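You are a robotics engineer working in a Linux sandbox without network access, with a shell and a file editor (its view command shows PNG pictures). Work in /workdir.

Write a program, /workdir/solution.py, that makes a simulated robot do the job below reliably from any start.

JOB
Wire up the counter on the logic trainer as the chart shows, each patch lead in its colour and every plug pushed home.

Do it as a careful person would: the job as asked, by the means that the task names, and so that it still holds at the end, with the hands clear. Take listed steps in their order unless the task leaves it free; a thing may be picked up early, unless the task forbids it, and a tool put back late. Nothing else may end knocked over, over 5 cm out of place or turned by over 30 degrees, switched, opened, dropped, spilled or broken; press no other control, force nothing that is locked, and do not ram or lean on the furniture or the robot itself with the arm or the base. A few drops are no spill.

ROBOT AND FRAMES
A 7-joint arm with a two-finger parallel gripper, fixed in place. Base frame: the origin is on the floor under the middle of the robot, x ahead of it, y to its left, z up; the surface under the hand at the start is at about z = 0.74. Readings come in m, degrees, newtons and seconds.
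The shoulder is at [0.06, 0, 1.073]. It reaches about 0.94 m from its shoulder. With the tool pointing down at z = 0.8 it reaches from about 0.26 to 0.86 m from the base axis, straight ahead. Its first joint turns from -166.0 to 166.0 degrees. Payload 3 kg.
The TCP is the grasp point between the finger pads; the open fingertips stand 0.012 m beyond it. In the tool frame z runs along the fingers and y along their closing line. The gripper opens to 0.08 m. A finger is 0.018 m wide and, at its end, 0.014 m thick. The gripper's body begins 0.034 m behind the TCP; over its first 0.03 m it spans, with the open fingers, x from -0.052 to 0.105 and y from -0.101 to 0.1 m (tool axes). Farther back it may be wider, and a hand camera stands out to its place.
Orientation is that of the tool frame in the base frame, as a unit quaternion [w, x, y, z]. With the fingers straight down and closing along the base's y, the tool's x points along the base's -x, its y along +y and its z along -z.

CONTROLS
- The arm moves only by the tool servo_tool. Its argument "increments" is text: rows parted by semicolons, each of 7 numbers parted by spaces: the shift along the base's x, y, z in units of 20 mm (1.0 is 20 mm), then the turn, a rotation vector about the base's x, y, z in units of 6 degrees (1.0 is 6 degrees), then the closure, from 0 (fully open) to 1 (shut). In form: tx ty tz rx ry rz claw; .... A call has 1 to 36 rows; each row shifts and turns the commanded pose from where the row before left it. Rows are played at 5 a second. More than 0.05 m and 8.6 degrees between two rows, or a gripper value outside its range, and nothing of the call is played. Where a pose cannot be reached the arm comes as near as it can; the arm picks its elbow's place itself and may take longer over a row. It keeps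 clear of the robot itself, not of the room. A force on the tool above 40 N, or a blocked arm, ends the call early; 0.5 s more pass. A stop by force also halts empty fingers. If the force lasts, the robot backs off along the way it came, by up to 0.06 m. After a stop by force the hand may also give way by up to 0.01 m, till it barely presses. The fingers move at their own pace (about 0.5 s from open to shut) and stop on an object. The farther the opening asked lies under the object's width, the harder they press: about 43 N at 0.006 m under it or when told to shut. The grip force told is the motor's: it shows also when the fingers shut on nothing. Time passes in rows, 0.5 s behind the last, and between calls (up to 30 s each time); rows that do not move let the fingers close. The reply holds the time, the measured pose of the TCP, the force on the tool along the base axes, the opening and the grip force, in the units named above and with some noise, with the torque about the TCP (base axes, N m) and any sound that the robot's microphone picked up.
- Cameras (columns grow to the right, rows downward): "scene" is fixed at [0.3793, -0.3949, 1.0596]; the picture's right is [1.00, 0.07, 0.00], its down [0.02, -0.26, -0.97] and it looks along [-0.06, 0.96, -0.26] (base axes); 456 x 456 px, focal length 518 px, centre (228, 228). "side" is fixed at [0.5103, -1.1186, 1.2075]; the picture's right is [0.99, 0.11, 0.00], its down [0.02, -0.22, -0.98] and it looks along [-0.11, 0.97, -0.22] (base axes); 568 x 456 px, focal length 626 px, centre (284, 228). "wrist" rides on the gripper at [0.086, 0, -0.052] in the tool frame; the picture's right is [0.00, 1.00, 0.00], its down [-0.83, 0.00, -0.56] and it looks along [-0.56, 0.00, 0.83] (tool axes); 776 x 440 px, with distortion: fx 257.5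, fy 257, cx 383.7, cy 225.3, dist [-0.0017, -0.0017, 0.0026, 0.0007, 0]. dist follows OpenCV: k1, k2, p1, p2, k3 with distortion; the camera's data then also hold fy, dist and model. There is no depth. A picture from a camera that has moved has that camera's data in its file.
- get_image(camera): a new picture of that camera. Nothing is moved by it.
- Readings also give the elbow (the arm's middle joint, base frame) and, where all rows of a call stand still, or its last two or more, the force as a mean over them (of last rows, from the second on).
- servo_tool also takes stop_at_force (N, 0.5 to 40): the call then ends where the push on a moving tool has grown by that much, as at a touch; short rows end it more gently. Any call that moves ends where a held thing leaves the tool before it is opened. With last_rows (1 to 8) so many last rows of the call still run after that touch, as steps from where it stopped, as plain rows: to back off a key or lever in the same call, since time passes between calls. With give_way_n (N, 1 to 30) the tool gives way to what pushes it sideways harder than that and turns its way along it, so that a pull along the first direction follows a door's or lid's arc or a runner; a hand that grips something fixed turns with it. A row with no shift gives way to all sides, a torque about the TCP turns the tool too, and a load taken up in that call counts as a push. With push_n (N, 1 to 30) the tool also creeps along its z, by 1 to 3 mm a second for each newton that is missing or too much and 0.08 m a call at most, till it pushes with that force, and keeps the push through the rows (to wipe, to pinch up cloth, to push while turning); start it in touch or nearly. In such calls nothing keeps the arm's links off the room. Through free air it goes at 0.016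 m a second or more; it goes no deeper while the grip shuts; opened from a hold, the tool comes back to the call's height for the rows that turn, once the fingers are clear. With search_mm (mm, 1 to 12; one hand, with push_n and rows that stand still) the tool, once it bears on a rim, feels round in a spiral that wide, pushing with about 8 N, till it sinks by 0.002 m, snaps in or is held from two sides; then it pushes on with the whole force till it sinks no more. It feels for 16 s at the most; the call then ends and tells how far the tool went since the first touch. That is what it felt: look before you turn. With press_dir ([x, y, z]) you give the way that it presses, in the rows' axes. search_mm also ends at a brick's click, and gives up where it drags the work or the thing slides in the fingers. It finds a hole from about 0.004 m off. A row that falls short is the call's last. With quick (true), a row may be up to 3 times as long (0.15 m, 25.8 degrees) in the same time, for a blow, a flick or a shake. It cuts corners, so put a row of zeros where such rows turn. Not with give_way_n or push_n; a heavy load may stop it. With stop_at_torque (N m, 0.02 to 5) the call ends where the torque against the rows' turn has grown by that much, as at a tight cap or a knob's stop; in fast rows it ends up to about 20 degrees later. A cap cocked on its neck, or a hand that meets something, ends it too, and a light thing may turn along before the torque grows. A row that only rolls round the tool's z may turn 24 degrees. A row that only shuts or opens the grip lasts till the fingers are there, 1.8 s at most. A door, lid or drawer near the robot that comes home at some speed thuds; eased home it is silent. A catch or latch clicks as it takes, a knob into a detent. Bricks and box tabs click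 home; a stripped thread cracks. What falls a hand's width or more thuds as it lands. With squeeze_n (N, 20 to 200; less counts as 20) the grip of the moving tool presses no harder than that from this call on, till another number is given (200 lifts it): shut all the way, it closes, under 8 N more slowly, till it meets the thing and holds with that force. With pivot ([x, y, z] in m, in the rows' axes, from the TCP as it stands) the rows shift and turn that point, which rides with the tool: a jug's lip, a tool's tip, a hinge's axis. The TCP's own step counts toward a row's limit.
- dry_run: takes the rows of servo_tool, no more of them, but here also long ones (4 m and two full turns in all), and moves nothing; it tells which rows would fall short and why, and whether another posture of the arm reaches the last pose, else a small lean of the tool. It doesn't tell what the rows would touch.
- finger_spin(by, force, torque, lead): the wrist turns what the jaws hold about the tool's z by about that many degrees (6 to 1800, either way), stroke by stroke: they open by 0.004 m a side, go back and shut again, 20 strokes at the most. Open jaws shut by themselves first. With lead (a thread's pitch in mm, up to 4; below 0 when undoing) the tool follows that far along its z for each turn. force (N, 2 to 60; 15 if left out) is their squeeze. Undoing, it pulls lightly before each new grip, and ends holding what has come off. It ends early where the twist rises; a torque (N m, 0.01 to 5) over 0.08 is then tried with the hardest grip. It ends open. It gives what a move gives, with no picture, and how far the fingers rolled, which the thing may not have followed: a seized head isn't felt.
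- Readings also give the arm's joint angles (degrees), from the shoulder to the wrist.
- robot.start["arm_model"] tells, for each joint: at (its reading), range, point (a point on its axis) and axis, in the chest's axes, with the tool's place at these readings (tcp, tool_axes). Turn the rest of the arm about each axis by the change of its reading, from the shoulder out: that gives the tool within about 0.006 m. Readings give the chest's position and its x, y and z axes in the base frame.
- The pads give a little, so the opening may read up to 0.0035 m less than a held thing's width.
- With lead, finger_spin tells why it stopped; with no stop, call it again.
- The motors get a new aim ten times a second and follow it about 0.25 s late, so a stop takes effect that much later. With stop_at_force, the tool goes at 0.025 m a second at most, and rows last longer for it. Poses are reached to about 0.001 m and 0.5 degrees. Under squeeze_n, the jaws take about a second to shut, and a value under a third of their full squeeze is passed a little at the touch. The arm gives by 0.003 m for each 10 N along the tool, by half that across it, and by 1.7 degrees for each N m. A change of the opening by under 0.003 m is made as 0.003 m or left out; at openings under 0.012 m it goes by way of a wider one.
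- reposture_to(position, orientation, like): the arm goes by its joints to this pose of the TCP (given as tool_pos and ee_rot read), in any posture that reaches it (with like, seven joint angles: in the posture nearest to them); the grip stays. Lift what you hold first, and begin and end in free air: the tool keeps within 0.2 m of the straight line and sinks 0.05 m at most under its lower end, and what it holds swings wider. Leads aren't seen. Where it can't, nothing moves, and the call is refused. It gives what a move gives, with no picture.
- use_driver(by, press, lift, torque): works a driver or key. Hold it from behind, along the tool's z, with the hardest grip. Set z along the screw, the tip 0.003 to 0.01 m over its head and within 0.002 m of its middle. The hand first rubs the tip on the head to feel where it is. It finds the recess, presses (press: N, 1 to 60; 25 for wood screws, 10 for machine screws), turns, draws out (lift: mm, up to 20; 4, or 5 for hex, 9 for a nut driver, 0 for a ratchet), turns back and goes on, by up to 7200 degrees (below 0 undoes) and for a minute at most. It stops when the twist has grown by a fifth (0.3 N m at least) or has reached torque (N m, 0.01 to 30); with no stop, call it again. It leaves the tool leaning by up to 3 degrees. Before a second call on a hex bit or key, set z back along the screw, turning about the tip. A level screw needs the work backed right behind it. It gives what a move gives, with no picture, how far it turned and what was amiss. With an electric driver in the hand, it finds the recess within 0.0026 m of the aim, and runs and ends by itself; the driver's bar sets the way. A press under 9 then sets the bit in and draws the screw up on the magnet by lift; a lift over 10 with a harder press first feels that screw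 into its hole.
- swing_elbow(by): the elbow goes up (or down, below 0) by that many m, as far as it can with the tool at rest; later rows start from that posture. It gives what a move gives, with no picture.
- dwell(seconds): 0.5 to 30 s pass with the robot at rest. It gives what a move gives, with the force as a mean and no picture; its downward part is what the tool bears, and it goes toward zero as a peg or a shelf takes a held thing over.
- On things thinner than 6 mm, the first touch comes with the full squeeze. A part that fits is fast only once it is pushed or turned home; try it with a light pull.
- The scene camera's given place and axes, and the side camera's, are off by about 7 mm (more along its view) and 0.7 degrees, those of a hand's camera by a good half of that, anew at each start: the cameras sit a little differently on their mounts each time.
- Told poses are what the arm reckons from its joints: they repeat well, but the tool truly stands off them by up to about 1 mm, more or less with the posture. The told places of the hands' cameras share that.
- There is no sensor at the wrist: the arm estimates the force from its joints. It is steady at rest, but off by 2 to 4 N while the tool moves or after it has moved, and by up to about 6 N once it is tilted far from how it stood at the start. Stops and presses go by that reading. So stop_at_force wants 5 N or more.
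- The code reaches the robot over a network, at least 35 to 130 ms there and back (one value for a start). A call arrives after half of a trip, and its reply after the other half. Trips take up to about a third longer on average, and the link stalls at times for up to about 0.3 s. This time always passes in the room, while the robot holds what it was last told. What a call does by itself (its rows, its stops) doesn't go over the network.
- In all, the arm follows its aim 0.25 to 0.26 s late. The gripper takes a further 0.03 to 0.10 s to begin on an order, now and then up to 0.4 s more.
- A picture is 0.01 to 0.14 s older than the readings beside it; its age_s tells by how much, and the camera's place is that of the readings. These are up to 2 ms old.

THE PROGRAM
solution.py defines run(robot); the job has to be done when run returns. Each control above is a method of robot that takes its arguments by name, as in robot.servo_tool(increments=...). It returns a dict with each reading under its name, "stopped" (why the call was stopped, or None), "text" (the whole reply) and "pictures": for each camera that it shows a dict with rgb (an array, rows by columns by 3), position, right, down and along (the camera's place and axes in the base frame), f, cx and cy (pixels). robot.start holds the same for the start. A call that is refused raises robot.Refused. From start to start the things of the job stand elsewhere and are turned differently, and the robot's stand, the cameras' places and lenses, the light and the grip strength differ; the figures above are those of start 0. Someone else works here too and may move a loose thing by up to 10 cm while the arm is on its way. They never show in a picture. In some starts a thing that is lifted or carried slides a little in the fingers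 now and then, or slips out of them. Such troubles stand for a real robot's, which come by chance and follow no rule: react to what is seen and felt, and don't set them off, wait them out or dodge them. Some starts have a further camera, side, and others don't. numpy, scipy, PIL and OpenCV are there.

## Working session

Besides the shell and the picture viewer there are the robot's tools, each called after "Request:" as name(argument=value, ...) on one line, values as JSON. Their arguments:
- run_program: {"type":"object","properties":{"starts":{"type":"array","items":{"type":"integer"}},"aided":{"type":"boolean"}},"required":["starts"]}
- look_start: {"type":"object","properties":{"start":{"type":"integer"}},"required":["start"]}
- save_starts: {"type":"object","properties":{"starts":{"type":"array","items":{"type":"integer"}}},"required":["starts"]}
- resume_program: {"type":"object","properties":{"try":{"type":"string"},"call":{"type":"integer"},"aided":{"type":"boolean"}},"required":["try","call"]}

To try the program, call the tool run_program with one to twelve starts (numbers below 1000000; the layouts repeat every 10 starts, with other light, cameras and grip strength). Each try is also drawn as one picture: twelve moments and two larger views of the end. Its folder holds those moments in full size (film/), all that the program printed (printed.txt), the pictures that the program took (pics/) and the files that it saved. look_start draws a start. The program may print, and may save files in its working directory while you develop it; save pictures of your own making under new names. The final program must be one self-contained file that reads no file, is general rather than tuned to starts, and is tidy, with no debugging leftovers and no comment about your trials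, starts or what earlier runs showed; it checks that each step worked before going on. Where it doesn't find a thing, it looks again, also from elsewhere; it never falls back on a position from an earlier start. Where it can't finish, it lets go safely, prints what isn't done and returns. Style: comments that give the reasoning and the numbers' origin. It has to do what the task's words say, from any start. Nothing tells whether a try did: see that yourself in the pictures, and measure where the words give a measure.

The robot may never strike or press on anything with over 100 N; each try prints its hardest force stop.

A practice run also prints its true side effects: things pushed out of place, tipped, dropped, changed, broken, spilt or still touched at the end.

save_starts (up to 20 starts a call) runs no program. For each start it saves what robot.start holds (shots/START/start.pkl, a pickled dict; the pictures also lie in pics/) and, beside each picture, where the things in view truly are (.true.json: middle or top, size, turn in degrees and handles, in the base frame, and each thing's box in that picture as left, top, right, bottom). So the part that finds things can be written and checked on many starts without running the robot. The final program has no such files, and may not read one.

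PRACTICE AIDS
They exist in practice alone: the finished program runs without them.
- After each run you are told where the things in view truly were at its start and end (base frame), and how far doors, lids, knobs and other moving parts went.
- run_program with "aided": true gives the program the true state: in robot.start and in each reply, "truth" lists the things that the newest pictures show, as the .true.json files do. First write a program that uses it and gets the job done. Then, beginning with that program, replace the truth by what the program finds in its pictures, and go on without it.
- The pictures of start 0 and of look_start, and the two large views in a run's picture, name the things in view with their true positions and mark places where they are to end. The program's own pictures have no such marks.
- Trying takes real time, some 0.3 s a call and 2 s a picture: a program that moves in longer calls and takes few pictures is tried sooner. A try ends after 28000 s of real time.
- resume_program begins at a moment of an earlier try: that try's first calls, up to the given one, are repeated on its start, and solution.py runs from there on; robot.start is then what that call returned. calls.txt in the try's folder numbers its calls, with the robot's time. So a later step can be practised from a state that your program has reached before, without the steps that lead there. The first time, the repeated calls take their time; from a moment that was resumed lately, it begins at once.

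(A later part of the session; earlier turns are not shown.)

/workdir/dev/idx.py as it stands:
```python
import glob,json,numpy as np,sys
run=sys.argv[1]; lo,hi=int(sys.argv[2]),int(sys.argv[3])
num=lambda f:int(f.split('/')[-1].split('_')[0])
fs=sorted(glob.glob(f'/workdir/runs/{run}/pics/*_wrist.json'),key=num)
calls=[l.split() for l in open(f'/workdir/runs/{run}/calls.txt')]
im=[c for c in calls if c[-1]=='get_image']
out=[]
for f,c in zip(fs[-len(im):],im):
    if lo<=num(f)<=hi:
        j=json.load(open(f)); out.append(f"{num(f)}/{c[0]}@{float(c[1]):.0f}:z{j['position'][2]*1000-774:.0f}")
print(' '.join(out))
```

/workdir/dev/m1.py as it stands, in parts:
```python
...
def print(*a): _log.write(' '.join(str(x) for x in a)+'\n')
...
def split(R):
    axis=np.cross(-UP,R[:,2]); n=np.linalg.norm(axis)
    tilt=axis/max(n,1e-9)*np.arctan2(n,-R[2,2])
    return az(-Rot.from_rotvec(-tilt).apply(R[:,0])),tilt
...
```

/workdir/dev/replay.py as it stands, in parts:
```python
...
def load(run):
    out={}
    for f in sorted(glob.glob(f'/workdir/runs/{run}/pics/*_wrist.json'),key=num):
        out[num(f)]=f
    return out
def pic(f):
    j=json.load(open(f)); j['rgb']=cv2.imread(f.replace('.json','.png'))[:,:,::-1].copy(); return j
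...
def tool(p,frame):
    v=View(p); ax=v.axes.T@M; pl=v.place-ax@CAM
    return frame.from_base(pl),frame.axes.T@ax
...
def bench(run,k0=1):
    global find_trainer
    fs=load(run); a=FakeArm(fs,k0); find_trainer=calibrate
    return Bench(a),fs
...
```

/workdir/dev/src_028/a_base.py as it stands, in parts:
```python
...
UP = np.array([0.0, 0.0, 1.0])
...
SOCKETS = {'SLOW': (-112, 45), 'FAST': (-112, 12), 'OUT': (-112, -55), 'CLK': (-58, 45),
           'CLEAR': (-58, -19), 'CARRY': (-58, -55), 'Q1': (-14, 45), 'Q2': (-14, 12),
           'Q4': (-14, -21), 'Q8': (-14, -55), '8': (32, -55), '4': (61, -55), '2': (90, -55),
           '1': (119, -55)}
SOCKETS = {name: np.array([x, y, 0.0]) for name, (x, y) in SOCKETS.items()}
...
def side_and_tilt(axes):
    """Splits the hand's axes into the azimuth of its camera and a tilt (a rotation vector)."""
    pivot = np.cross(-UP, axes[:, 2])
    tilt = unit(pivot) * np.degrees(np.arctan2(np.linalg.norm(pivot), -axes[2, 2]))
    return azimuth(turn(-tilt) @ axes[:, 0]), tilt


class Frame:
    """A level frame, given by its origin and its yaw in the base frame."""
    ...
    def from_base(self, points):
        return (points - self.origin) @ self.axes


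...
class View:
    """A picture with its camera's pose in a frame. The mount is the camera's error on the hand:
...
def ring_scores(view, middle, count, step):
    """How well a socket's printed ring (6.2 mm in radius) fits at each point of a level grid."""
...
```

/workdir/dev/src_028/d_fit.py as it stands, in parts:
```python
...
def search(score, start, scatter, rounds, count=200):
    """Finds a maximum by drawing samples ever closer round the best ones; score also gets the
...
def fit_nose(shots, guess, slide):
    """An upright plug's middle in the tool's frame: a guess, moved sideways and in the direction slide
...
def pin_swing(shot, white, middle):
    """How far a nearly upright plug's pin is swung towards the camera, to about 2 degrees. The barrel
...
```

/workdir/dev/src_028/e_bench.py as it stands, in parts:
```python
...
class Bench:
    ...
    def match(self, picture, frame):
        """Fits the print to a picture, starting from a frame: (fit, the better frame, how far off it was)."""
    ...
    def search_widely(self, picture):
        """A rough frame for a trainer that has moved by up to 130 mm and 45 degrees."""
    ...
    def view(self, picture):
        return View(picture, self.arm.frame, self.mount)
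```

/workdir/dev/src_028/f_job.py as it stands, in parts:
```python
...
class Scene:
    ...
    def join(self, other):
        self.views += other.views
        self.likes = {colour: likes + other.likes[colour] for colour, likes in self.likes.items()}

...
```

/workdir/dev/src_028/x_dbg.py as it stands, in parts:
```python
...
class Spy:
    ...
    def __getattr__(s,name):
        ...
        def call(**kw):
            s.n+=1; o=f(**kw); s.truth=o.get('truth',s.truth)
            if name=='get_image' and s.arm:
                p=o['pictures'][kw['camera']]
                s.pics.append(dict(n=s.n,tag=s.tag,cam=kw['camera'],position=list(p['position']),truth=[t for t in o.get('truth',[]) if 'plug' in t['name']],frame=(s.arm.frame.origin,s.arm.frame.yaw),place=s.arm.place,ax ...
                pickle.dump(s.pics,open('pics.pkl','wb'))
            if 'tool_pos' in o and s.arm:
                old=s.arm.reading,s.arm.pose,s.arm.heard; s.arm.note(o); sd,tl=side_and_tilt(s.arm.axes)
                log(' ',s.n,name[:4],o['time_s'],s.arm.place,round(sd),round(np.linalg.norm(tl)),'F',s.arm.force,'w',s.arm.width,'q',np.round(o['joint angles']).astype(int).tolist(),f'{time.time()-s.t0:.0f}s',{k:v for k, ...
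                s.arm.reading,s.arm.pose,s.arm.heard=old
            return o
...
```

Request:
run_program(starts=[83,106,111,112,67,68,107], aided=true)

```text
start 83: the program ran to its end; ended at 6 s after 3 calls; force stops 0; side effects: none; picture: runs/031_start83/film.png
truly, at the start (base frame, m): white patch lead middle [0.648, 0.438, 0.742]; white patch plug middle [0.555, 0.436, 0.746], turned -78.0 degrees; white patch plug middle [0.563, 0.4, 0.746], turned -78.0 degrees; black patch lead middle [0.226, 0.78, 0.742]; black patch plug middle [0.153, 0.754, 0.746], turned -54.0 degrees; black patch plug middle [0.174, 0.725, 0.746], turned -54.0 degrees; red patch lead middle [0.136, 0.749, 0.742]; red patch plug middle [0.099, 0.699, 0.746], turned -69.0 degrees; red patch plug middle [0.112, 0.666, 0.746], turned -69.0 degrees; yellow patch lead middle [0.509, 0.418, 0.742]; yellow patch plug middle [0.437, 0.374, 0.746], turned -63.0 degrees; yellow patch plug middle [0.453, 0.342, 0.746], turned -63.0 degrees; green patch lead middle [0.02, 0.586, 0.742]; green patch plug middle [0.105, 0.549, 0.746], turned 78.0 degrees; green patch plug middle [0.113, 0.584, 0.746], turned 78.0 degrees; blue patch lead middle [0.257, 0.386, 0.742]
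truly, at the end (base frame, m): white patch lead middle [0.648, 0.438, 0.742]; white patch plug middle [0.555, 0.436, 0.746], turned -78.0 degrees; white patch plug middle [0.563, 0.4, 0.746], turned -78.0 degrees; black patch lead middle [0.226, 0.78, 0.742]; black patch plug middle [0.153, 0.754, 0.746], turned -54.0 degrees; black patch plug middle [0.174, 0.725, 0.746], turned -54.0 degrees; red patch lead middle [0.136, 0.749, 0.742]; red patch plug middle [0.099, 0.699, 0.746], turned -69.0 degrees; red patch plug middle [0.112, 0.666, 0.746], turned -69.0 degrees; yellow patch lead middle [0.509, 0.418, 0.742]; yellow patch plug middle [0.437, 0.374, 0.746], turned -63.0 degrees; yellow patch plug middle [0.453, 0.342, 0.746], turned -63.0 degrees; green patch lead middle [0.02, 0.586, 0.742]; green patch plug middle [0.105, 0.549, 0.746], turned 78.0 degrees; green patch plug middle [0.113, 0.584, 0.746], turned 78.0 degrees; blue patch lead middle [0.257, 0.386, 0.742]
grip [22.0, 21.5, 21.8]

start 106: the program ran to its end; ended at 6 s after 3 calls; force stops 0; side effects: none; picture: runs/031_start106/film.png
truly, at the start (base frame, m): white patch lead middle [0.645, 0.312, 0.742]; white patch plug middle [0.555, 0.29, 0.746], turned -65.0 degrees; white patch plug middle [0.57, 0.257, 0.746], turned -65.0 degrees; black patch lead middle [0.317, 0.753, 0.744]; black patch plug middle [0.245, 0.694, 0.746], turned -40.0 degrees; red patch lead middle [0.246, 0.73, 0.742]; red patch plug middle [0.155, 0.709, 0.746], turned -66.0 degrees; red patch plug middle [0.169, 0.676, 0.746], turned -66.0 degrees; yellow patch lead middle [0.599, 0.437, 0.742]; yellow patch plug middle [0.514, 0.398, 0.746], turned -54.0 degrees; yellow patch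 plug middle [0.535, 0.369, 0.746], turned -54.0 degrees; green patch lead middle [0.145, 0.581, 0.742]; green patch plug middle [0.212, 0.517, 0.746], turned 57.0 degrees; green patch plug middle [0.231, 0.547, 0.746], turned 57.0 degrees; blue patch lead middle [0.31, 0.356, 0.742]; blue patch plug middle [0.297, 0.448, 0.746], turned -161.0 degrees
truly, at the end (base frame, m): white patch lead middle [0.645, 0.312, 0.742]; white patch plug middle [0.555, 0.29, 0.746], turned -65.0 degrees; white patch plug middle [0.57, 0.257, 0.746], turned -65.0 degrees; black patch lead middle [0.317, 0.753, 0.744]; black patch plug middle [0.245, 0.694, 0.746], turned -40.0 degrees; red patch lead middle [0.246, 0.73, 0.742]; red patch plug middle [0.155, 0.709, 0.746], turned -66.0 degrees; red patch plug middle [0.169, 0.676, 0.746], turned -66.0 degrees; yellow patch lead middle [0.599, 0.437, 0.742]; yellow patch plug middle [0.514, 0.398, 0.746], turned -54.0 degrees; yellow patch plug middle [0.535, 0.369, 0.746], turned -54.0 degrees; green patch lead middle [0.145, 0.581, 0.742]; green patch plug middle [0.212, 0.517, 0.746], turned 57.0 degrees; green patch plug middle [0.231, 0.547, 0.746], turned 57.0 degrees; blue patch lead middle [0.31, 0.356, 0.742]; blue patch plug middle [0.297, 0.448, 0.746], turned -161.0 degrees
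grip [30.9, 31.4, 31.5]

start 111: the program ran to its end; ended at 6 s after 3 calls; force stops 0; side effects: none; picture: runs/031_start111/film.png
truly, at the start (base frame, m): white patch lead middle [0.509, 0.35, 0.742]; white patch plug middle [0.418, 0.332, 0.746], turned -68.0 degrees; white patch plug middle [0.431, 0.298, 0.746], turned -68.0 degrees; black patch lead middle [0.266, 0.75, 0.742]; black patch plug middle [0.174, 0.748, 0.746], turned -77.0 degrees; black patch plug middle [0.181, 0.713, 0.746], turned -78.0 degrees; red patch lead middle [0.163, 0.77, 0.742]; red patch plug middle [0.071, 0.759, 0.746], turned -74.0 degrees; red patch plug middle [0.081, 0.724, 0.746], turned -74.0 degrees; yellow patch lead middle [0.557, 0.477, 0.742]; yellow patch plug middle [0.47, 0.445, 0.746], turned -59.0 degrees; yellow patch plug middle [0.488, 0.415, 0.746], turned -59.0 degrees; green patch lead middle [0.09, 0.648, 0.742]; green patch plug middle [0.133, 0.566, 0.746], turned 39.0 degrees; green patch plug middle [0.161, 0.589, 0.746], turned 39.0 degrees; blue patch lead middle [0.321, 0.392, 0.742]
truly, at the end (base frame, m): white patch lead middle [0.509, 0.35, 0.742]; white patch plug middle [0.418, 0.332, 0.746], turned -68.0 degrees; white patch plug middle [0.431, 0.298, 0.746], turned -68.0 degrees; black patch lead middle [0.266, 0.75, 0.742]; black patch plug middle [0.174, 0.748, 0.746], turned -77.0 degrees; black patch plug middle [0.181, 0.713, 0.746], turned -78.0 degrees; red patch lead middle [0.163, 0.77, 0.742]; red patch plug middle [0.071, 0.759, 0.746], turned -74.0 degrees; red patch plug middle [0.081, 0.724, 0.746], turned -74.0 degrees; yellow patch lead middle [0.557, 0.477, 0.742]; yellow patch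 plug middle [0.47, 0.445, 0.746], turned -59.0 degrees; yellow patch plug middle [0.488, 0.415, 0.746], turned -59.0 degrees; green patch lead middle [0.09, 0.648, 0.742]; green patch plug middle [0.133, 0.566, 0.746], turned 39.0 degrees; green patch plug middle [0.161, 0.589, 0.746], turned 39.0 degrees; blue patch lead middle [0.321, 0.392, 0.742]
grip [24.8, 24.3, 23.8]

start 112: the program ran to its end; ended at 6 s after 3 calls; force stops 0; side effects: none; picture: runs/031_start112/film.png
truly, at the start (base frame, m): white patch lead middle [0.595, 0.304, 0.742]; white patch plug middle [0.528, 0.239, 0.746], turned -35.0 degrees; white patch plug middle [0.558, 0.219, 0.746], turned -35.0 degrees; black patch lead middle [0.258, 0.619, 0.743]; black patch plug middle [0.166, 0.605, 0.746], turned -70.0 degrees; black patch plug middle [0.178, 0.571, 0.746], turned -70.0 degrees; red patch lead middle [0.163, 0.761, 0.742]; red patch plug middle [0.091, 0.702, 0.746], turned -39.0 degrees; red patch plug middle [0.119, 0.679, 0.746], turned -39.0 degrees; yellow patch lead middle [0.623, 0.454, 0.742]; yellow patch plug middle [0.571, 0.413, 0.746], turned -48.0 degrees; yellow patch plug middle [0.596, 0.387, 0.746], turned -48.0 degrees; green patch lead middle [0.157, 0.456, 0.742]; green patch plug middle [0.223, 0.39, 0.746], turned 56.0 degrees; green patch plug middle [0.243, 0.42, 0.746], turned 56.0 degrees; blue patch lead middle [0.414, 0.306, 0.742]
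truly, at the end (base frame, m): white patch lead middle [0.595, 0.304, 0.742]; white patch plug middle [0.528, 0.239, 0.746], turned -35.0 degrees; white patch plug middle [0.558, 0.219, 0.746], turned -35.0 degrees; black patch lead middle [0.258, 0.619, 0.743]; black patch plug middle [0.166, 0.605, 0.746], turned -70.0 degrees; black patch plug middle [0.178, 0.571, 0.746], turned -70.0 degrees; red patch lead middle [0.163, 0.761, 0.742]; red patch plug middle [0.091, 0.702, 0.746], turned -39.0 degrees; red patch plug middle [0.119, 0.679, 0.746], turned -39.0 degrees; yellow patch lead middle [0.623, 0.454, 0.742]; yellow patch plug middle [0.571, 0.413, 0.746], turned -48.0 degrees; yellow patch plug middle [0.596, 0.387, 0.746], turned -48.0 degrees; green patch lead middle [0.157, 0.456, 0.742]; green patch plug middle [0.223, 0.39, 0.746], turned 56.0 degrees; green patch plug middle [0.243, 0.42, 0.746], turned 56.0 degrees; blue patch lead middle [0.414, 0.306, 0.742]
grip [30.1, 30.9, 30.4]

start 67: the program ran to its end; ended at 6 s after 3 calls; force stops 0; side effects: none; picture: runs/031_start67/film.png
truly, at the start (base frame, m): white patch lead middle [0.537, 0.262, 0.742]; white patch plug middle [0.445, 0.253, 0.746], turned -73.0 degrees; white patch plug middle [0.455, 0.219, 0.746], turned -73.0 degrees; black patch lead middle [0.124, 0.663, 0.742]; black patch plug middle [0.085, 0.578, 0.746], turned -14.0 degrees; black patch plug middle [0.12, 0.57, 0.746], turned -14.0 degrees; red patch lead middle [0.207, 0.811, 0.742]; red patch plug middle [0.117, 0.786, 0.746], turned -64.0 degrees; red patch plug middle [0.133, 0.754, 0.746], turned -64.0 degrees; yellow patch lead middle [0.461, 0.337, 0.742]; yellow patch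 plug middle [0.377, 0.298, 0.746], turned -54.0 degrees; yellow patch plug middle [0.398, 0.269, 0.746], turned -54.0 degrees; green patch lead middle [0.08, 0.495, 0.742]; green patch plug middle [0.161, 0.449, 0.746], turned 71.0 degrees; green patch plug middle [0.172, 0.483, 0.746], turned 71.0 degrees; blue patch lead middle [0.344, 0.306, 0.742]
truly, at the end (base frame, m): white patch lead middle [0.537, 0.262, 0.742]; white patch plug middle [0.445, 0.253, 0.746], turned -73.0 degrees; white patch plug middle [0.455, 0.219, 0.746], turned -73.0 degrees; black patch lead middle [0.124, 0.663, 0.742]; black patch plug middle [0.085, 0.578, 0.746], turned -14.0 degrees; black patch plug middle [0.12, 0.57, 0.746], turned -14.0 degrees; red patch lead middle [0.207, 0.811, 0.742]; red patch plug middle [0.117, 0.786, 0.746], turned -64.0 degrees; red patch plug middle [0.133, 0.754, 0.746], turned -64.0 degrees; yellow patch lead middle [0.461, 0.337, 0.742]; yellow patch plug middle [0.377, 0.298, 0.746], turned -54.0 degrees; yellow patch plug middle [0.398, 0.269, 0.746], turned -54.0 degrees; green patch lead middle [0.08, 0.495, 0.742]; green patch plug middle [0.161, 0.449, 0.746], turned 71.0 degrees; green patch plug middle [0.172, 0.483, 0.746], turned 71.0 degrees; blue patch lead middle [0.344, 0.306, 0.742]
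grip [20.1, 19.9, 19.9]

start 68: the program ran to its end; ended at 6 s after 3 calls; force stops 0; side effects: none; picture: runs/031_start68/film.png
truly, at the start (base frame, m): white patch lead middle [0.477, 0.359, 0.743]; white patch plug middle [0.405, 0.3, 0.746], turned -39.0 degrees; white patch plug middle [0.434, 0.277, 0.746], turned -39.0 degrees; black patch lead middle [0.199, 0.757, 0.742]; black patch plug middle [0.129, 0.706, 0.746], turned -36.0 degrees; black patch plug middle [0.158, 0.685, 0.746], turned -36.0 degrees; red patch lead middle [0.112, 0.702, 0.742]; red patch plug middle [0.065, 0.635, 0.746], turned -45.0 degrees; red patch plug middle [0.09, 0.61, 0.746], turned -45.0 degrees; yellow patch lead middle [0.497, 0.496, 0.742]; yellow patch plug middle [0.436, 0.424, 0.746], turned -21.0 degrees; yellow patch plug middle [0.469, 0.411, 0.746], turned -21.0 degrees; green patch lead middle [0.025, 0.541, 0.742]; green patch plug middle [0.112, 0.507, 0.746], turned 80.0 degrees; green patch plug middle [0.118, 0.543, 0.746], turned 80.0 degrees; blue patch lead middle [0.366, 0.324, 0.742]
truly, at the end (base frame, m): white patch lead middle [0.477, 0.359, 0.743]; white patch plug middle [0.405, 0.3, 0.746], turned -39.0 degrees; white patch plug middle [0.434, 0.277, 0.746], turned -39.0 degrees; black patch lead middle [0.199, 0.757, 0.742]; black patch plug middle [0.129, 0.706, 0.746], turned -36.0 degrees; black patch plug middle [0.158, 0.685, 0.746], turned -36.0 degrees; red patch lead middle [0.112, 0.702, 0.742]; red patch plug middle [0.065, 0.635, 0.746], turned -45.0 degrees; red patch plug middle [0.09, 0.61, 0.746], turned -45.0 degrees; yellow patch lead middle [0.497, 0.496, 0.742]; yellow patch plug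 middle [0.436, 0.424, 0.746], turned -21.0 degrees; yellow patch plug middle [0.469, 0.411, 0.746], turned -21.0 degrees; green patch lead middle [0.025, 0.541, 0.742]; green patch plug middle [0.112, 0.507, 0.746], turned 80.0 degrees; green patch plug middle [0.118, 0.543, 0.746], turned 80.0 degrees; blue patch lead middle [0.366, 0.324, 0.742]
grip [31.5, 31.5, 31.1]

start 107: the program ran to its end; ended at 6 s after 3 calls; force stops 0; side effects: none; picture: runs/031_start107/film.png
truly, at the start (base frame, m): white patch lead middle [0.537, 0.262, 0.742]; white patch plug middle [0.445, 0.253, 0.746], turned -73.0 degrees; white patch plug middle [0.455, 0.219, 0.746], turned -73.0 degrees; black patch lead middle [0.124, 0.663, 0.742]; black patch plug middle [0.085, 0.578, 0.746], turned -14.0 degrees; black patch plug middle [0.12, 0.57, 0.746], turned -14.0 degrees; red patch lead middle [0.207, 0.811, 0.742]; red patch plug middle [0.117, 0.786, 0.746], turned -64.0 degrees; red patch plug middle [0.133, 0.754, 0.746], turned -64.0 degrees; yellow patch lead middle [0.461, 0.337, 0.742]; yellow patch plug middle [0.377, 0.298, 0.746], turned -54.0 degrees; yellow patch plug middle [0.398, 0.269, 0.746], turned -54.0 degrees; green patch lead middle [0.08, 0.495, 0.742]; green patch plug middle [0.161, 0.449, 0.746], turned 71.0 degrees; green patch plug middle [0.172, 0.483, 0.746], turned 71.0 degrees; blue patch lead middle [0.344, 0.306, 0.742]
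truly, at the end (base frame, m): white patch lead middle [0.537, 0.262, 0.742]; white patch plug middle [0.445, 0.253, 0.746], turned -73.0 degrees; white patch plug middle [0.455, 0.219, 0.746], turned -73.0 degrees; black patch lead middle [0.124, 0.663, 0.742]; black patch plug middle [0.085, 0.578, 0.746], turned -14.0 degrees; black patch plug middle [0.12, 0.57, 0.746], turned -14.0 degrees; red patch lead middle [0.207, 0.811, 0.742]; red patch plug middle [0.117, 0.786, 0.746], turned -64.0 degrees; red patch plug middle [0.133, 0.754, 0.746], turned -64.0 degrees; yellow patch lead middle [0.461, 0.337, 0.742]; yellow patch plug middle [0.377, 0.298, 0.746], turned -54.0 degrees; yellow patch plug middle [0.398, 0.269, 0.746], turned -54.0 degrees; green patch lead middle [0.08, 0.495, 0.742]; green patch plug middle [0.161, 0.449, 0.746], turned 71.0 degrees; green patch plug middle [0.172, 0.483, 0.746], turned 71.0 degrees; blue patch lead middle [0.344, 0.306, 0.742]
grip [32.9, 33.5, 33.1]
```

```bash
cd /workdir; cp dev/solution_028.py solution.py; grep grip runs/031*/printed.txt
```

```text
runs/031_start106/printed.txt:grip [30.9, 31.4, 31.5]
runs/031_start107/printed.txt:grip [32.9, 33.5, 33.1]
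runs/031_start111/printed.txt:grip [24.8, 24.3, 23.8]
runs/031_start112/printed.txt:grip [30.1, 30.9, 30.4]
runs/031_start67/printed.txt:grip [20.1, 19.9, 19.9]
runs/031_start68/printed.txt:grip [31.5, 31.5, 31.1]
runs/031_start83/printed.txt:grip [22.0, 21.5, 21.8]
```

```bash
cd /workdir; cat > dev/t65.py <<'E'
exec(open('/workdir/dev/replay.py').read().split("if __name__")[0])
import sys
for run in sys.argv[1:]:
    b,fs=bench(run)
    ns=list(fs); P={n:json.load(open(fs[n])) for n in ns}
    z=lambda n:P[n]['position'][2]*1000-774
    for i,n in enumerate(ns[1:-1],1):
        # picture after a press: tool at about 76, following one at about 70; the next one from high up
        if 124<z(n)<132 and 119<z(ns[i-1])<132 and z(ns[i+1])>150:
            out=[]
            for m in (ns[i-1],n):
                p=pic(fs[m]); fit,fr,off=b.match(p,b.arm.frame)
                if fit is not None and fit<.5: fit,fr,off=b.match(p,b.search_widely(p))
                d=None
                if fit and fit>.5: d=b.arm.frame.from_base(fr.origin).round(1); b.arm.frame=fr
                pl,ax=tool(p,b.arm.frame); out.append((m,pl.round(1).tolist(),round(side_and_tilt(ax)[0]),'slid',d))
            shot=(b.view(p),pl,ax); mid=fit_nose([shot],np.array([-7.,0,24]),UP)
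            print(run,out,mid.round(1),round(pin_swing(shot,b.white,mid),1))
E
python3 dev/t65.py 027_start103 028_start106 029_start111 029_start112; cat dev/mont2.py
```

```text
027_start103 [(571, [-188.8, 12.7, 69.0], 0, 'slid', array([-0.1,  0.6,  0. ])), (579, [-153.8, 15.1, 74.6], 0, 'slid', array([ 0.2, -0.3,  0. ]))] [-7.  -0.  18.1] -24.5
027_start103 [(606, [-188.5, 12.3, 69.6], 1, 'slid', array([-0.1,  0.1,  0. ])), (613, [-154.2, 14.5, 75.7], 0, 'slid', array([-0.2, -0.1,  0. ]))] [-7.   0.1 18.2] -18.3
027_start103 [(725, [-187.7, 12.2, 70.3], 1, 'slid', array([ 0.2, -0. ,  0. ])), (733, [-153.8, 14.5, 75.7], 0, 'slid', array([0.1, 0.1, 0. ]))] [-7.   0.1 19.9] -17.6
import cv2,numpy as np,sys
ims=[]
for a in sys.argv[1:]:
    if '_' in a: run=a; continue
    im=cv2.imread(f'/workdir/runs/{run}/pics/{int(a):03d}_wrist.png')[40:380,170:570].copy()
    im=np.clip(255*(im/255.)**0.75,0,255).astype(np.uint8); cv2.putText(im,a,(5,20),0,0.6,(0,255,255),2); ims.append(im)
while len(ims)%4: ims.append(np.zeros_like(ims[0]))
cv2.imwrite('/workdir/view/out.png',np.vstack([np.hstack(ims[i:i+4]) for i in range(0,len(ims),4)]))Traceback (most recent call last):
  File "/workdir/dev/t65.py", line 4, in <module>
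    b,fs=bench(run)
         ~~~~~^^^^^
  File "<string>", line 25, in bench
  File "solution.py", line 635, in __init__
    self.mount, pictures = find_trainer(arm)
                           ~~~~~~~~~~~~^^^^^
  File "solution.py", line 317, in calibrate
    raise Trouble('the trainer is not found')
Trouble: the trainer is not found
```

```bash
cd /workdir; sed -i 's/    b,fs=bench(run)/    for k0 in (1,0,2,3):\n        try: b,fs=bench(run,k0); break\n        except Trouble: pass/' dev/t65.py; python3 dev/t65.py 028_start106 029_start111 029_start112; cat src/b_cal.py | head -40; cat runs/028_start106/printed.txt | head; cat runs/029_start111/printed.txt | head -12;  cat runs/029_start110/printed.txt | head -32
```

```text
028_start106 [(263, [-188.9, 12.0, 69.7], 0, 'slid', array([0.7, 0.3, 0. ])), (271, [-152.9, 11.9, 75.9], 0, 'slid', array([-0.3, -0.2,  0. ]))] [-7. -0. 18.] -11.9
029_start111 [(540, [-188.5, 13.0, 69.6], 0, 'slid', array([0.6, 1.8, 0. ])), (547, [-152.9, 13.9, 76.3], 0, 'slid', array([-0.5, -0. ,  0. ]))] [-7.   0.6 18.2] -21.8
029_start112 [(275, [-189.3, 12.6, 70.2], 0, 'slid', array([0.2, 1.1, 0. ])), (283, [-154.1, 11.9, 75.5], 0, 'slid', array([ 0.1, -0.1,  0. ]))] [-7. -0. 18.] -18.4


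def calibrate(arm):
    """From above a roughly known panel, sets the arm's frame on it; gives the camera's mount and the pictures."""
    arm.reposture(np.array([0, -60, 280]), hand(-90, 20))
    pictures = [arm.picture()]
    fit, frame = spot_trainer(View(pictures[0]))
    if fit < 0.3:       # from here the panel fits by over 0.5, and anything else by under 0.2
        raise Trouble('the trainer is not found')
    arm.frame, mount = adjust(pictures, frame, np.zeros(6), (10, 5))
    # Rolling the hand tells the camera's sideways error from the panel's place; leaning it and
    # changing the height tell the rest. Each view's fit foretells the rings of the next.
    for place, side, lean in (((0, -50, 110), -90, 25), ((20, 10, 90), -130, 0),
                              ((-40, -10, 90), 0, 0), ((0, -80, 100), 90, 0)):
        arm.move(place, hand(side, lean))
        pictures.append(arm.picture())
        arm.frame, mount = adjust(pictures, arm.frame, mount, (13,))
    arm.frame, mount = adjust(pictures, arm.frame, mount, (5, 2.5))
    return mount, pictures


def find_trainer(arm):
    """Looks round till a few sockets are glimpsed and the calibration above them works; gives its result."""
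    picture, first = arm.robot.start['pictures']['wrist'], arm.bearing(arm.place)
    for swing in (None, 0, -30, 30, -60, 60):
        if swing is not None:
            arm.frame = Frame()
            arm.move(np.r_[arm.place[:2], max(arm.place[2], 1000)])
            arm.reposture(SHOULDER + 450 * level(first + swing), hand(first + swing + 180, 10))
            picture = arm.picture()
        fit, arm.frame = spot_trainer(View(picture))
        # The panel faces the robot.
        if fit > 0.12 and abs(wrap(arm.frame.yaw + 90 - azimuth(arm.frame.origin - SHOULDER))) < 75:
            with contextlib.suppress(Trouble):
                return calibrate(arm)
    raise Trouble('the trainer is not found')
red plug for Q1: the plug gave way at the wall
black plug for CLEAR: the plug gave way at the wall
black lead: the plug is not as it seemed
black lead: the plug is not as it seemed
black lead: something lies under the fingers
black lead: something lies under the fingers
black lead: something lies under the fingers
black lead: something lies under the fingers
black lead: something lies under the fingers
black lead: something lies under the fingers
black lead: something lies under the fingers
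black lead: something lies under the fingers
black lead: something lies under the fingers
yellow plug for 2: it does not go home
yellow lead: the plug lies too near to something
yellow lead: the plug lies too near to something
yellow lead: the plug lies too near to something
yellow lead: the plug lies too near to something
yellow lead: something lies under the fingers
yellow lead: the plug lies too near to something
white plug for SLOW: the barrel has slipped from the fingers
white lead: something lies under the fingers
white lead: no loose plug is found
yellow lead: no loose plug is found
yellow lead: no loose plug is found
yellow lead: the plug lies too near to something
yellow lead: the plug lies too near to something
```

```bash
cd /workdir; python3 - <<'E'
import pickle,numpy as np
rows=pickle.load(open('/tmp/rows.pkl','rb'))
for side in (90,0,180):
  for first in (0,1):
    g=[r for r in rows if r[5]<8 and r[7] and r[2]==side and (r[8]>=85)==first and abs(r[4][0])<12]
    if not g: continue
    out=np.array([r[3] for r in g]); c=np.array([r[4] for r in g]); t=np.array([r[5] for r in g])
    print(side,first,len(g),'out',out.mean().round(1),out.std().round(1),out.min(),'cx',c[:,0].mean().round(1),'cz',c[:,2].mean().round(1),'out-cx',(out-c[:,0]).mean().round(1),(out-c[:,0]).std().round(1),'tilt',t.mean().round(1))
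E
python3 dev/mont2.py 027_start103 571 579 613 733 028_start106 263 271 029_start111 540 547 029_start112 275 283; grep -n -A42 "c \[-7.0, -0.4, 18.0\] tilt 22" runs/026_start83/log.txt | grep -v "serv\|repo" | cut -c1-200
```

```text
90 0 56 out 1.8 2.2 -2.2 cx -3.2 cz 17.9 out-cx 5.0 1.2 tilt 0.9
90 1 33 out 1.0 2.1 -1.8 cx -3.8 cz 19.3 out-cx 4.8 1.2 tilt 0.7
0 0 37 out 2.7 1.8 0.2 cx -3.5 cz 19.0 out-cx 6.2 1.2 tilt 0.8
0 1 57 out 2.8 1.4 -0.2 cx -3.6 cz 19.8 out-cx 6.4 1.3 tilt 0.8
180 0 1 out -2.5 0.0 -2.5 cx -9.4 cz 18.7 out-cx 6.9 0.0 tilt 0.0
963:## upright c [-7.0, -0.4, 18.0] tilt 22 | [([-165, 14, 59], -32, 68), ([-57, 45, 11], 0, 90)]
964-   swing -21.84
966-   track [0.1, 0.1, 0.0] 0.0 1.04
968-   track [0.2, -0.1, 0.0] 0.0 1.11
969-## swing -21.84 [-21.8, -21.8, -21.8]
970-## upright c [-8.2, -0.6, 18.1] tilt 22 | [([-187, 35, 73], -32, 68), ([-57, 45, 11], 0, 90)]
973-   track [-0.2, -0.1, 0.0] 0.0 0.82
974-## hover c [-8.3, -0.5, 17.3] tilt 22 | [([-108, 51, 39], 0, 90), ([-57, 45, 11], 0, 90)]
978-   track [-0.1, 0.2, 0.0] 0.0 0.89
979-   touch [-0.5, -0.2, 19.7] side -115 ring [0.5, 0.5, 0.0]
982-   felt (0, 0) depth 7.9 hand [0.0, -0.2, 7.9]
984-   pushed 12 0  depth 8.8 F [5.9, 0.9, -10.5]
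986-   pushed 24 0  depth 12.1 F [9.6, -0.9, -19.5]
988-   pushed 29 0 snap depth 18.4 F [13.1, -0.5, -26.3]
990-   pushed on depth 18.4 F [13.2, -0.6, -26.2]
991-## in snap c [-5.5, -0.4, 14.1] tilt 20 | [([-111, 45, 11], -148, 89), ([-57, 45, 11], 7, 89)]
994-   sprang 0.34 [-6.4, 8.0, 2.9]
997-## up c [-52.7, 2.5, 126.1] tilt 21 | [([-111, 45, 11], -148, 89), ([-57, 45, 11], 7, 89)]
998-## ===== black CLEAR 0
1003-   plugs black [(0.8, [60, -150, -29], -10, 1), (0.79, [-134, -197, -28], -161, 0), (0.51, [-133, -197, -19], -164, 32)]
```

View /workdir/view/out.png

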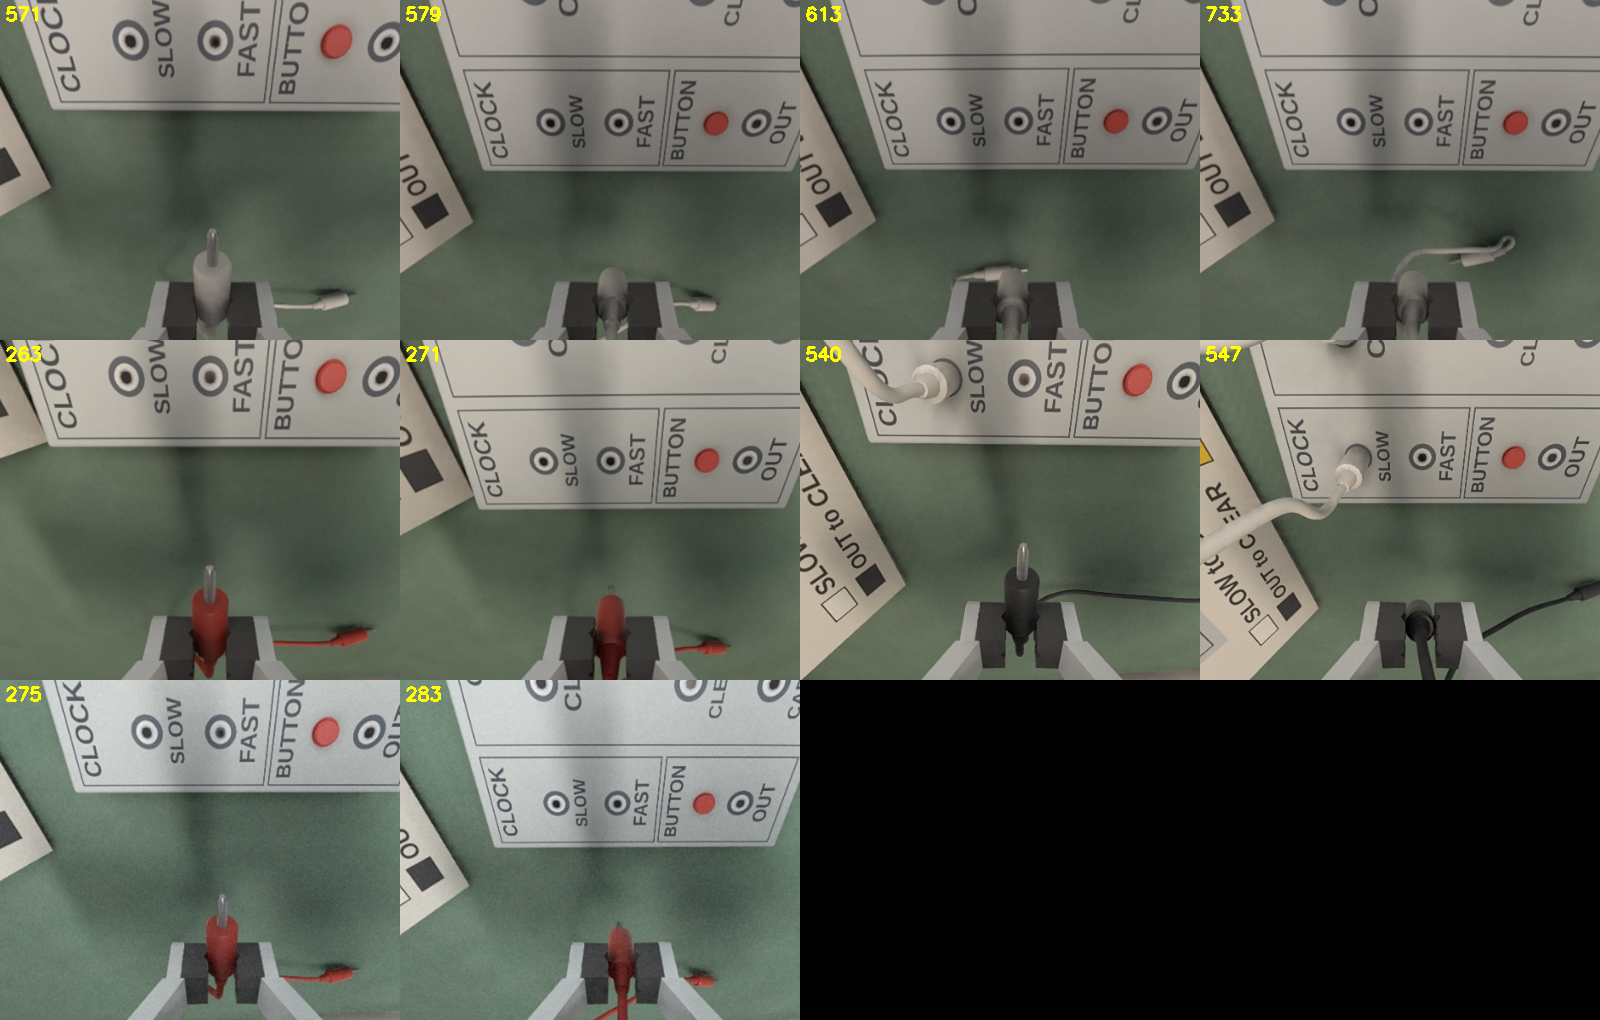

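```bash
cd /workdir; python3 - <<'E'
import re,glob,ast
n=0
for f in sorted(glob.glob('runs/02[0-6]*/log.txt')):
    L=open(f).read().split('\n'); ps=[]; head=''
    for i,l in enumerate(L):
        if l.startswith('## ====='): head=l[9:]
        if l.startswith('   touch'): ps=[]; ring=l.split('ring')[1]
        m=re.match(r"   pushed (\d+) (\S+) (\w*) depth (\S+)",l)
        if m: ps.append(f"{m[1]}{'r' if m[2]!='0' else ''}{m[3][:1]}:{float(m[4]):.0f}")
        if l.startswith('   sprang'):
            n+=1
            up=next((x for x in L[i:i+8] if x.startswith('## up') or x.startswith('## pulled')),'')
            inn=next((x for x in L[i-6:i] if x.startswith('## in')),'')
            z=lambda s:[int(a) for a in re.findall(r"\(\[-?\d+, -?\d+, (-?\d+)\]",s)]
            if any('r' in p for p in ps) or 'None' in ring or any(12<v<20 for v in z(up)): print(f[5:16],head,' '.join(ps),'ring',ring,'sprang',l.split()[1],'in',z(inn),'up',z(up) or up[:9])
print(n)
E
grep -n -A30 "c \[-11.7, -0.8, 17.6\] tilt 34" runs/025_start75/log.txt | grep -v "serv\|repo\|track" | cut -c1-160
```

```text
020_start46 blue Q8 1 12:6 24:6 29:6 29rs:14 ring  [0.1, -0.2, 0.0] sprang 0.03 in [] up ## up not
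020_start46 white SLOW 1 12s:14 ring  None sprang 0.21 in [11, 11] up [11, 11]
020_start46 black OUT 1 12:6 24:8 29:8 29rs:13 ring  [-0.1, -0.1, 0.0] sprang 0.16 in [11, 11] up [11, 11]
020_start47 black OUT 1 12:9 24s:14 ring  None sprang -0.03 in [11, 11] up [11, 11]
020_start48 yellow Q2 0 12:8 24s:14 ring  None sprang -0.01 in [11, -25] up [11, -25]
020_start48 white SLOW 1 12:8 24:9 29s:17 ring  None sprang -0.32 in [11, 11] up [11, 11]
020_start53 black CLEAR 0 12:12 24s:15 ring  None sprang 0.14 in [-25, 11] up [-25, 11]
020_start54 blue Q8 1 12:5 24:5 29:5 29rs:14 ring  [-0.0, -0.1, 0.0] sprang 0.23 in [] up ## up not
020_start54 red 1 1 12s:13 ring  [-0.5, -0.4, 0.0] sprang 0.06 in [13, 12] up [13, 12]
020_start54 black OUT 1 12:8 24s:14 ring  None sprang -0.19 in [12, 12] up [12, 12]
021_start56 yellow Q2 0 12:12 24s:14 ring  None sprang -0.28 in [-26, 10] up [-26, 10]
021_start57 green Q4 1 12:8 24:10 29:14 29rs:15 ring  [-0.2, 0.1, 0.0] sprang 0.65 in [12, 13] up [12, 14]
021_start57 blue 8 2 12:9 24:12 29s:16 ring  None sprang 0.17 in [] up ## up not
021_start57 blue Q8 3 12:11 24s:14 ring  None sprang -0.31 in [] up ## up not
021_start57 black OUT 1 12:9 24:11 29s:16 ring  None sprang 0.34 in [12, 12] up [12, 12]
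021_start58 blue Q8 1 12:7 24:8 29:12 29r:15 29r:15 ring  [-0.3, 0.2, 0.0] sprang 0.68 in [] up 
021_start58 yellow Q2 6 12:9 24s:14 ring  None sprang -0.16 in [-18, 12] up [-19, 12]
021_start59 yellow Q2 0 12:9 24s:14 ring  None sprang 0.02 in [-25, 11] up [-25, 11]
021_start60 green Q4 1 12:2 12:7 24:7 29:9 29rs:18 ring  [0.0, -0.2, 0.0] sprang -0.43 in [11, 11] up [11, 11]
021_start60 red 1 1 12:8 24s:13 ring  None sprang -0.18 in [11, 11] up [11, 11]
021_start61 green Q4 1 12s:13 ring  [0.2, -0.1, 0.0] sprang 0.5 in [13, 11] up [13, 11]
021_start62 blue Q8 1 12:7 24:9 29:11 29rs:18 ring  [0.0, -0.1, 0.0] sprang 0.81 in [] up ## up not
021_start62 yellow Q2 0 12:9 24s:14 ring  None sprang 0.09 in [-26, 10] up [-26, 10]
021_start62 yellow Q2 3 12:10 24s:14 ring  None sprang -0.05 in [10, -29] up [10, -29]
021_start62 yellow Q2 5 12:9 24s:14 ring  None sprang -0.07 in [-29, 10] up [-29, 10]
021_start62 yellow Q2 0 12:10 24s:14 ring  None sprang 0.37 in [10, -28] up [10, -28]
021_start62 yellow Q2 2 12:10 24s:14 ring  None sprang -0.09 in [-29, 10] up [-29, 10]
021_start62 yellow Q2 4 12:10 24s:13 ring  None sprang 1.16 in [11, -26] up [13, -26]
021_start62 yellow 2 6 12:10 24s:14 ring  [-0.3, -0.1, 0.0] sprang 0.07 in [13, 10] up [13, 10]
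024_start63 green 4 0 12:8 24s:14 ring  [-0.1, 0.0, 0.0] sprang 0.1 in [-23, 13] up [-23, 13]
024_start63 green Q4 1 12:7 24:7 29:7 29rs:15 ring  [-0.0, -0.1, 0.0] sprang 0.01 in [13, 13] up [13, 13]
024_start63 red Q1 0 12:10 24s:14 ring  [0.1, -0.2, 0.0] sprang -0.03 in [-23, 13] up [-23, 13]
024_start63 red Q1 2 12:9 24s:15 ring  [0.3, -0.2, 0.0] sprang -0.06 in [13, -26] up [13, -26]
024_start64 yellow Q2 0 12:9 24s:14 ring  None sprang -0.01 in [-26, 12] up [-26, 12]
024_start66 yellow Q2 0 12:9 24s:14 ring  None sprang -0.1 in [-25, 11] up [-25, 11]
024_start67 blue Q8 5 12:10 24s:15 ring  None sprang -0.05 in [] up ## up not
024_start68 yellow Q2 0 12:8 24:10 29s:14 ring  None sprang 0.37 in [-25, 11] up [-25, 11]
024_start68 white CLK 0 12:10 24s:14 ring  None sprang -0.23 in [-25, 11] up [-25, 11]
024_start69 blue Q8 1 12:4 24:6 29:6 29rs:16 ring  [0.2, -0.1, 0.0] sprang 0.37 in [] up ## up not
024_start69 yellow Q2 0 12:9 24s:14 ring  None sprang 0.64 in [-25, 11] up [-25, 11]
024_start70 yellow Q2 0 12:9 24s:14 ring  None sprang 0.25 in [-26, 10] up [-26, 10]
024_start71 red 1 3  ring  None sprang 0.19 in [25, 11] up ## pulled
024_start71 yellow Q2 0 12:8 24:10 29s:14 ring  None sprang 0.43 in [-25, 11] up [-25, 11]
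024_start72 blue Q8 1 12:8 24:8 29:9 29rs:15 ring  [0.1, 0.1, 0.0] sprang 0.26 in [] up ## up not
024_start72 white CLK 1 12:10 24s:14 ring  None sprang -0.22 in [-20, 11] up [-20, 11]
024_start72 white SLOW 2 12:4 24:5 29:5 29rs:14 ring  [-0.1, -0.6, 0.0] sprang -0.03 in [11, 11] up [11, 11]
024_start72 black OUT 1 12:7 24:7 29:7 29rs:14 ring  [0.0, -0.3, 0.0] sprang 0.07 in [11, 11] up [11, 11]
025_start73 green Q4 5 12:9 24s:15 ring  None sprang 0.03 in [12, 12] up [12, 12]
025_start73 blue Q8 3 12:10 24s:14 ring  None sprang -0.22 in [] up ## up not
025_start73 black OUT 5 12:11 24:13 29:14 29r:15 ring  None sprang 0.61 in [14, 12] up [15, 12]
025_start74 green Q4 1 12:8 24:10 29:17 ring  None sprang -0.09 in [11, 11] up [11, 11]
025_start75 yellow Q2 0 12:10 24:12 29:15 29r:18 ring  [-0.0, -0.1, 0.0] sprang 0.62 in [-25, 12] up [-25, 13]
025_start75 yellow 2 1 12:9 24s:14 ring  [-0.0, -0.1, 0.0] sprang 0.13 in [11, 13] up [11, 13]
025_start75 white SLOW 2 12:10 24s:14 ring  None sprang 0.23 in [11, 11] up [11, 11]
026_start76 red Q1 0 12s:14 ring  None sprang 0.31 in [-24, 12] up [-24, 12]
026_start76 black OUT 1 12:5 24:32 ring  None sprang -0.1 in [12, 7] up ## pulled
026_start76 black OUT 2 12:7 24s:15 ring  None sprang 0.02 in [12, 12] up [12, 12]
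026_start77 yellow Q2 0 12s:14 ring  None sprang -0.19 in [-25, 11] up [-25, 11]
026_start80 red Q1 0 12:9 24s:14 ring  None sprang -0.13 in [-25, 11] up [-25, 11]
026_start80 yellow Q2 0 12:10 24s:14 ring  None sprang -0.13 in [-25, 11] up [-25, 11]
026_start83 green 4 2 12:6 24:13 29s:21 ring  None sprang 0.29 in [-27, 11] up [-27, 11]
026_start83 blue Q8 1 12:8 24:13 29:20 29r:21 29r:20 ring  None sprang 0.24 in [] up ## pulled
026_start83 blue Q8 1 12:3 ring  None sprang 1.36 in [] up ## pulled
026_start83 blue Q8 2 12:3 12:3 12:11 24:13 29s:19 ring  None sprang 0.04 in [] up ## up not
026_start83 black OUT 1 12:3 ring  None sprang 2.23 in [11, 25] up ## pulled
026_start83 black OUT 1 12:9 24s:13 ring  None sprang -0.21 in [11, 11] up [11, 11]
386
824:## upright c [-11.7, -0.8, 17.6] tilt 34 | [([-291, -98, -25], -126, 18), ([-168, 13, 57], -3, 56)]
825-   swing 25.0
830-## swing -4.75 [25.0, -4.7, -14.3]
831-## upright c [-11.2, -0.3, 18.4] tilt 34 | [([-288, -88, -25], -123, 18), ([-188, 33, 71], -3, 56)]
834-## hover c [-12.0, -0.3, 17.8] tilt 24 | [([-222, -39, -25], -142, 18), ([-64, 45, 38], -3, 61)]
839-   touch [-8.9, 0.3, 16.7] side 0 ring [-0.3, -0.0, 0.0]
842-   felt (0, 0) depth 0.0 hand [-1.3, -0.1, 0.0]
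845-   felt (2.5, 0) depth -0.3 hand [3.2, 0.0, -0.1]
848-   felt (-2.5, 0) depth -0.1 hand [-2.9, 0.3, 0.3]
851-   felt (5, 0) depth 0.2 hand [4.6, -0.4, 0.8]
854-   felt (-5, 0) depth -0.1 hand [-4.5, 0.7, 0.7]
```

```bash
cd /workdir; python3 dev/idx.py 029_start114 600 660; python3 dev/mont2.py 029_start114 609 617 621 642; cp view/out.png view/a.png; ls runs/029_start114/film
```

```text
608/555@1120:z122 615/562@1134:z128 617/564@1138:z110 621/568@1144:z107 640/586@1176:z217 642/588@1177:z218 644/590@1179:z202 646/592@1188:z163 648/594@1190:z111 654/600@1200:z123
00_0s.png
01_64s.png
02_103s.png
03_153s.png
04_220s.png
05_309s.png
06_393s.png
07_548s.png
08_754s.png
09_937s.png
10_1096s.png
11_1257s.png[ WARN:0@0.008] global loadsave.cpp:275 findDecoder imread_('/workdir/runs/029_start114/pics/609_wrist.png'): can't open/read file: check file path/integrity
Traceback (most recent call last):
  File "/workdir/dev/mont2.py", line 5, in <module>
    im=cv2.imread(f'/workdir/runs/{run}/pics/{int(a):03d}_wrist.png')[40:380,170:570].copy()
       ~~~~~~~~~~~~~~~~~~~~~~~~~~~~~~~~~~~~~~~~~~~~~~~~~~~~~~~~~~~~~~^^^^^^^^^^^^^^^^
TypeError: 'NoneType' object is not subscriptable
```

```bash
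cd /workdir; cat > dev/t66.py <<'E'
exec(open('/workdir/dev/replay.py').read().split("if __name__")[0])
import pickle,re,ast
res=[]
for f in sorted(glob.glob('/workdir/runs/02[1-6]*/pics.pkl')):
    run=f.split('/')[3]; P=[p for p in pickle.load(open(f,'rb')) if p['cam']=='wrist']
    m=re.search(r"mount (\[.*?\])",open(f.replace('pics.pkl','log.txt')).read())
    if not m: continue
    mount=np.array(ast.literal_eval(m[1]))/10
    fs=load(run); pos={n:np.array(json.load(open(g))['position']) for n,g in fs.items()}
    for i,p in enumerate(P[:-1]):
        if p['tag'][1]!='hover': continue
        n=min(pos,key=lambda n:np.linalg.norm(pos[n]-p['position']))
        fr=Frame(*P[i+1]['frame']); v=View(pic(fs[n]),fr,mount)
        s=min(SOCKETS,key=lambda s:np.linalg.norm((SOCKETS[s]-p['place'])[:2]))
        res.append((round(float(ring_scores(v,SOCKETS[s],8,.25).max()),2),run,n,p['tag'][0],s))
pickle.dump(res,open('/tmp/ring.pkl','wb'))
a=np.array([r[0] for r in res]); print(len(a),np.percentile(a,[5,10,15,20,25,30,40,50,75,95]))
for r in res:
    if (r[1][-2:],r[4]) in (('57','Q4'),('58','Q8'),('73','OUT'),('75','Q2'),('83','Q8'),('62','Q8')): print(r)
for k0 in (1,0,2):
    try: b,fs=bench('029_start114',k0); break
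    except Trouble: pass
p=pic(fs[617]); b.arm.frame=b.match(pic(fs[615]),b.arm.frame)[1]; print(ring_scores(b.view(p),SOCKETS['CLEAR'],8,.25).max())
E
python3 dev/t66.py
```

```text
321 [0.59 0.69 0.75 0.83 0.86 0.87 0.88 0.89 0.91 0.93]
(0.73, '021_start57', 120, 'green', 'Q4')
(0.71, '021_start58', 207, 'blue', 'Q8')
(0.9, '021_start58', 3048, 'blue', 'Q8')
(0.94, '021_start62', 211, 'blue', 'Q8')
(0.91, '025_start73', 1052, 'black', 'OUT')
(0.63, '025_start73', 1241, 'black', 'OUT')
(0.88, '025_start75', 607, 'yellow', 'Q2')
(0.56, '026_start83', 372, 'blue', 'Q8')
(0.63, '026_start83', 410, 'blue', 'Q8')
(0.54, '026_start83', 470, 'blue', 'Q8')
0.7810038
```

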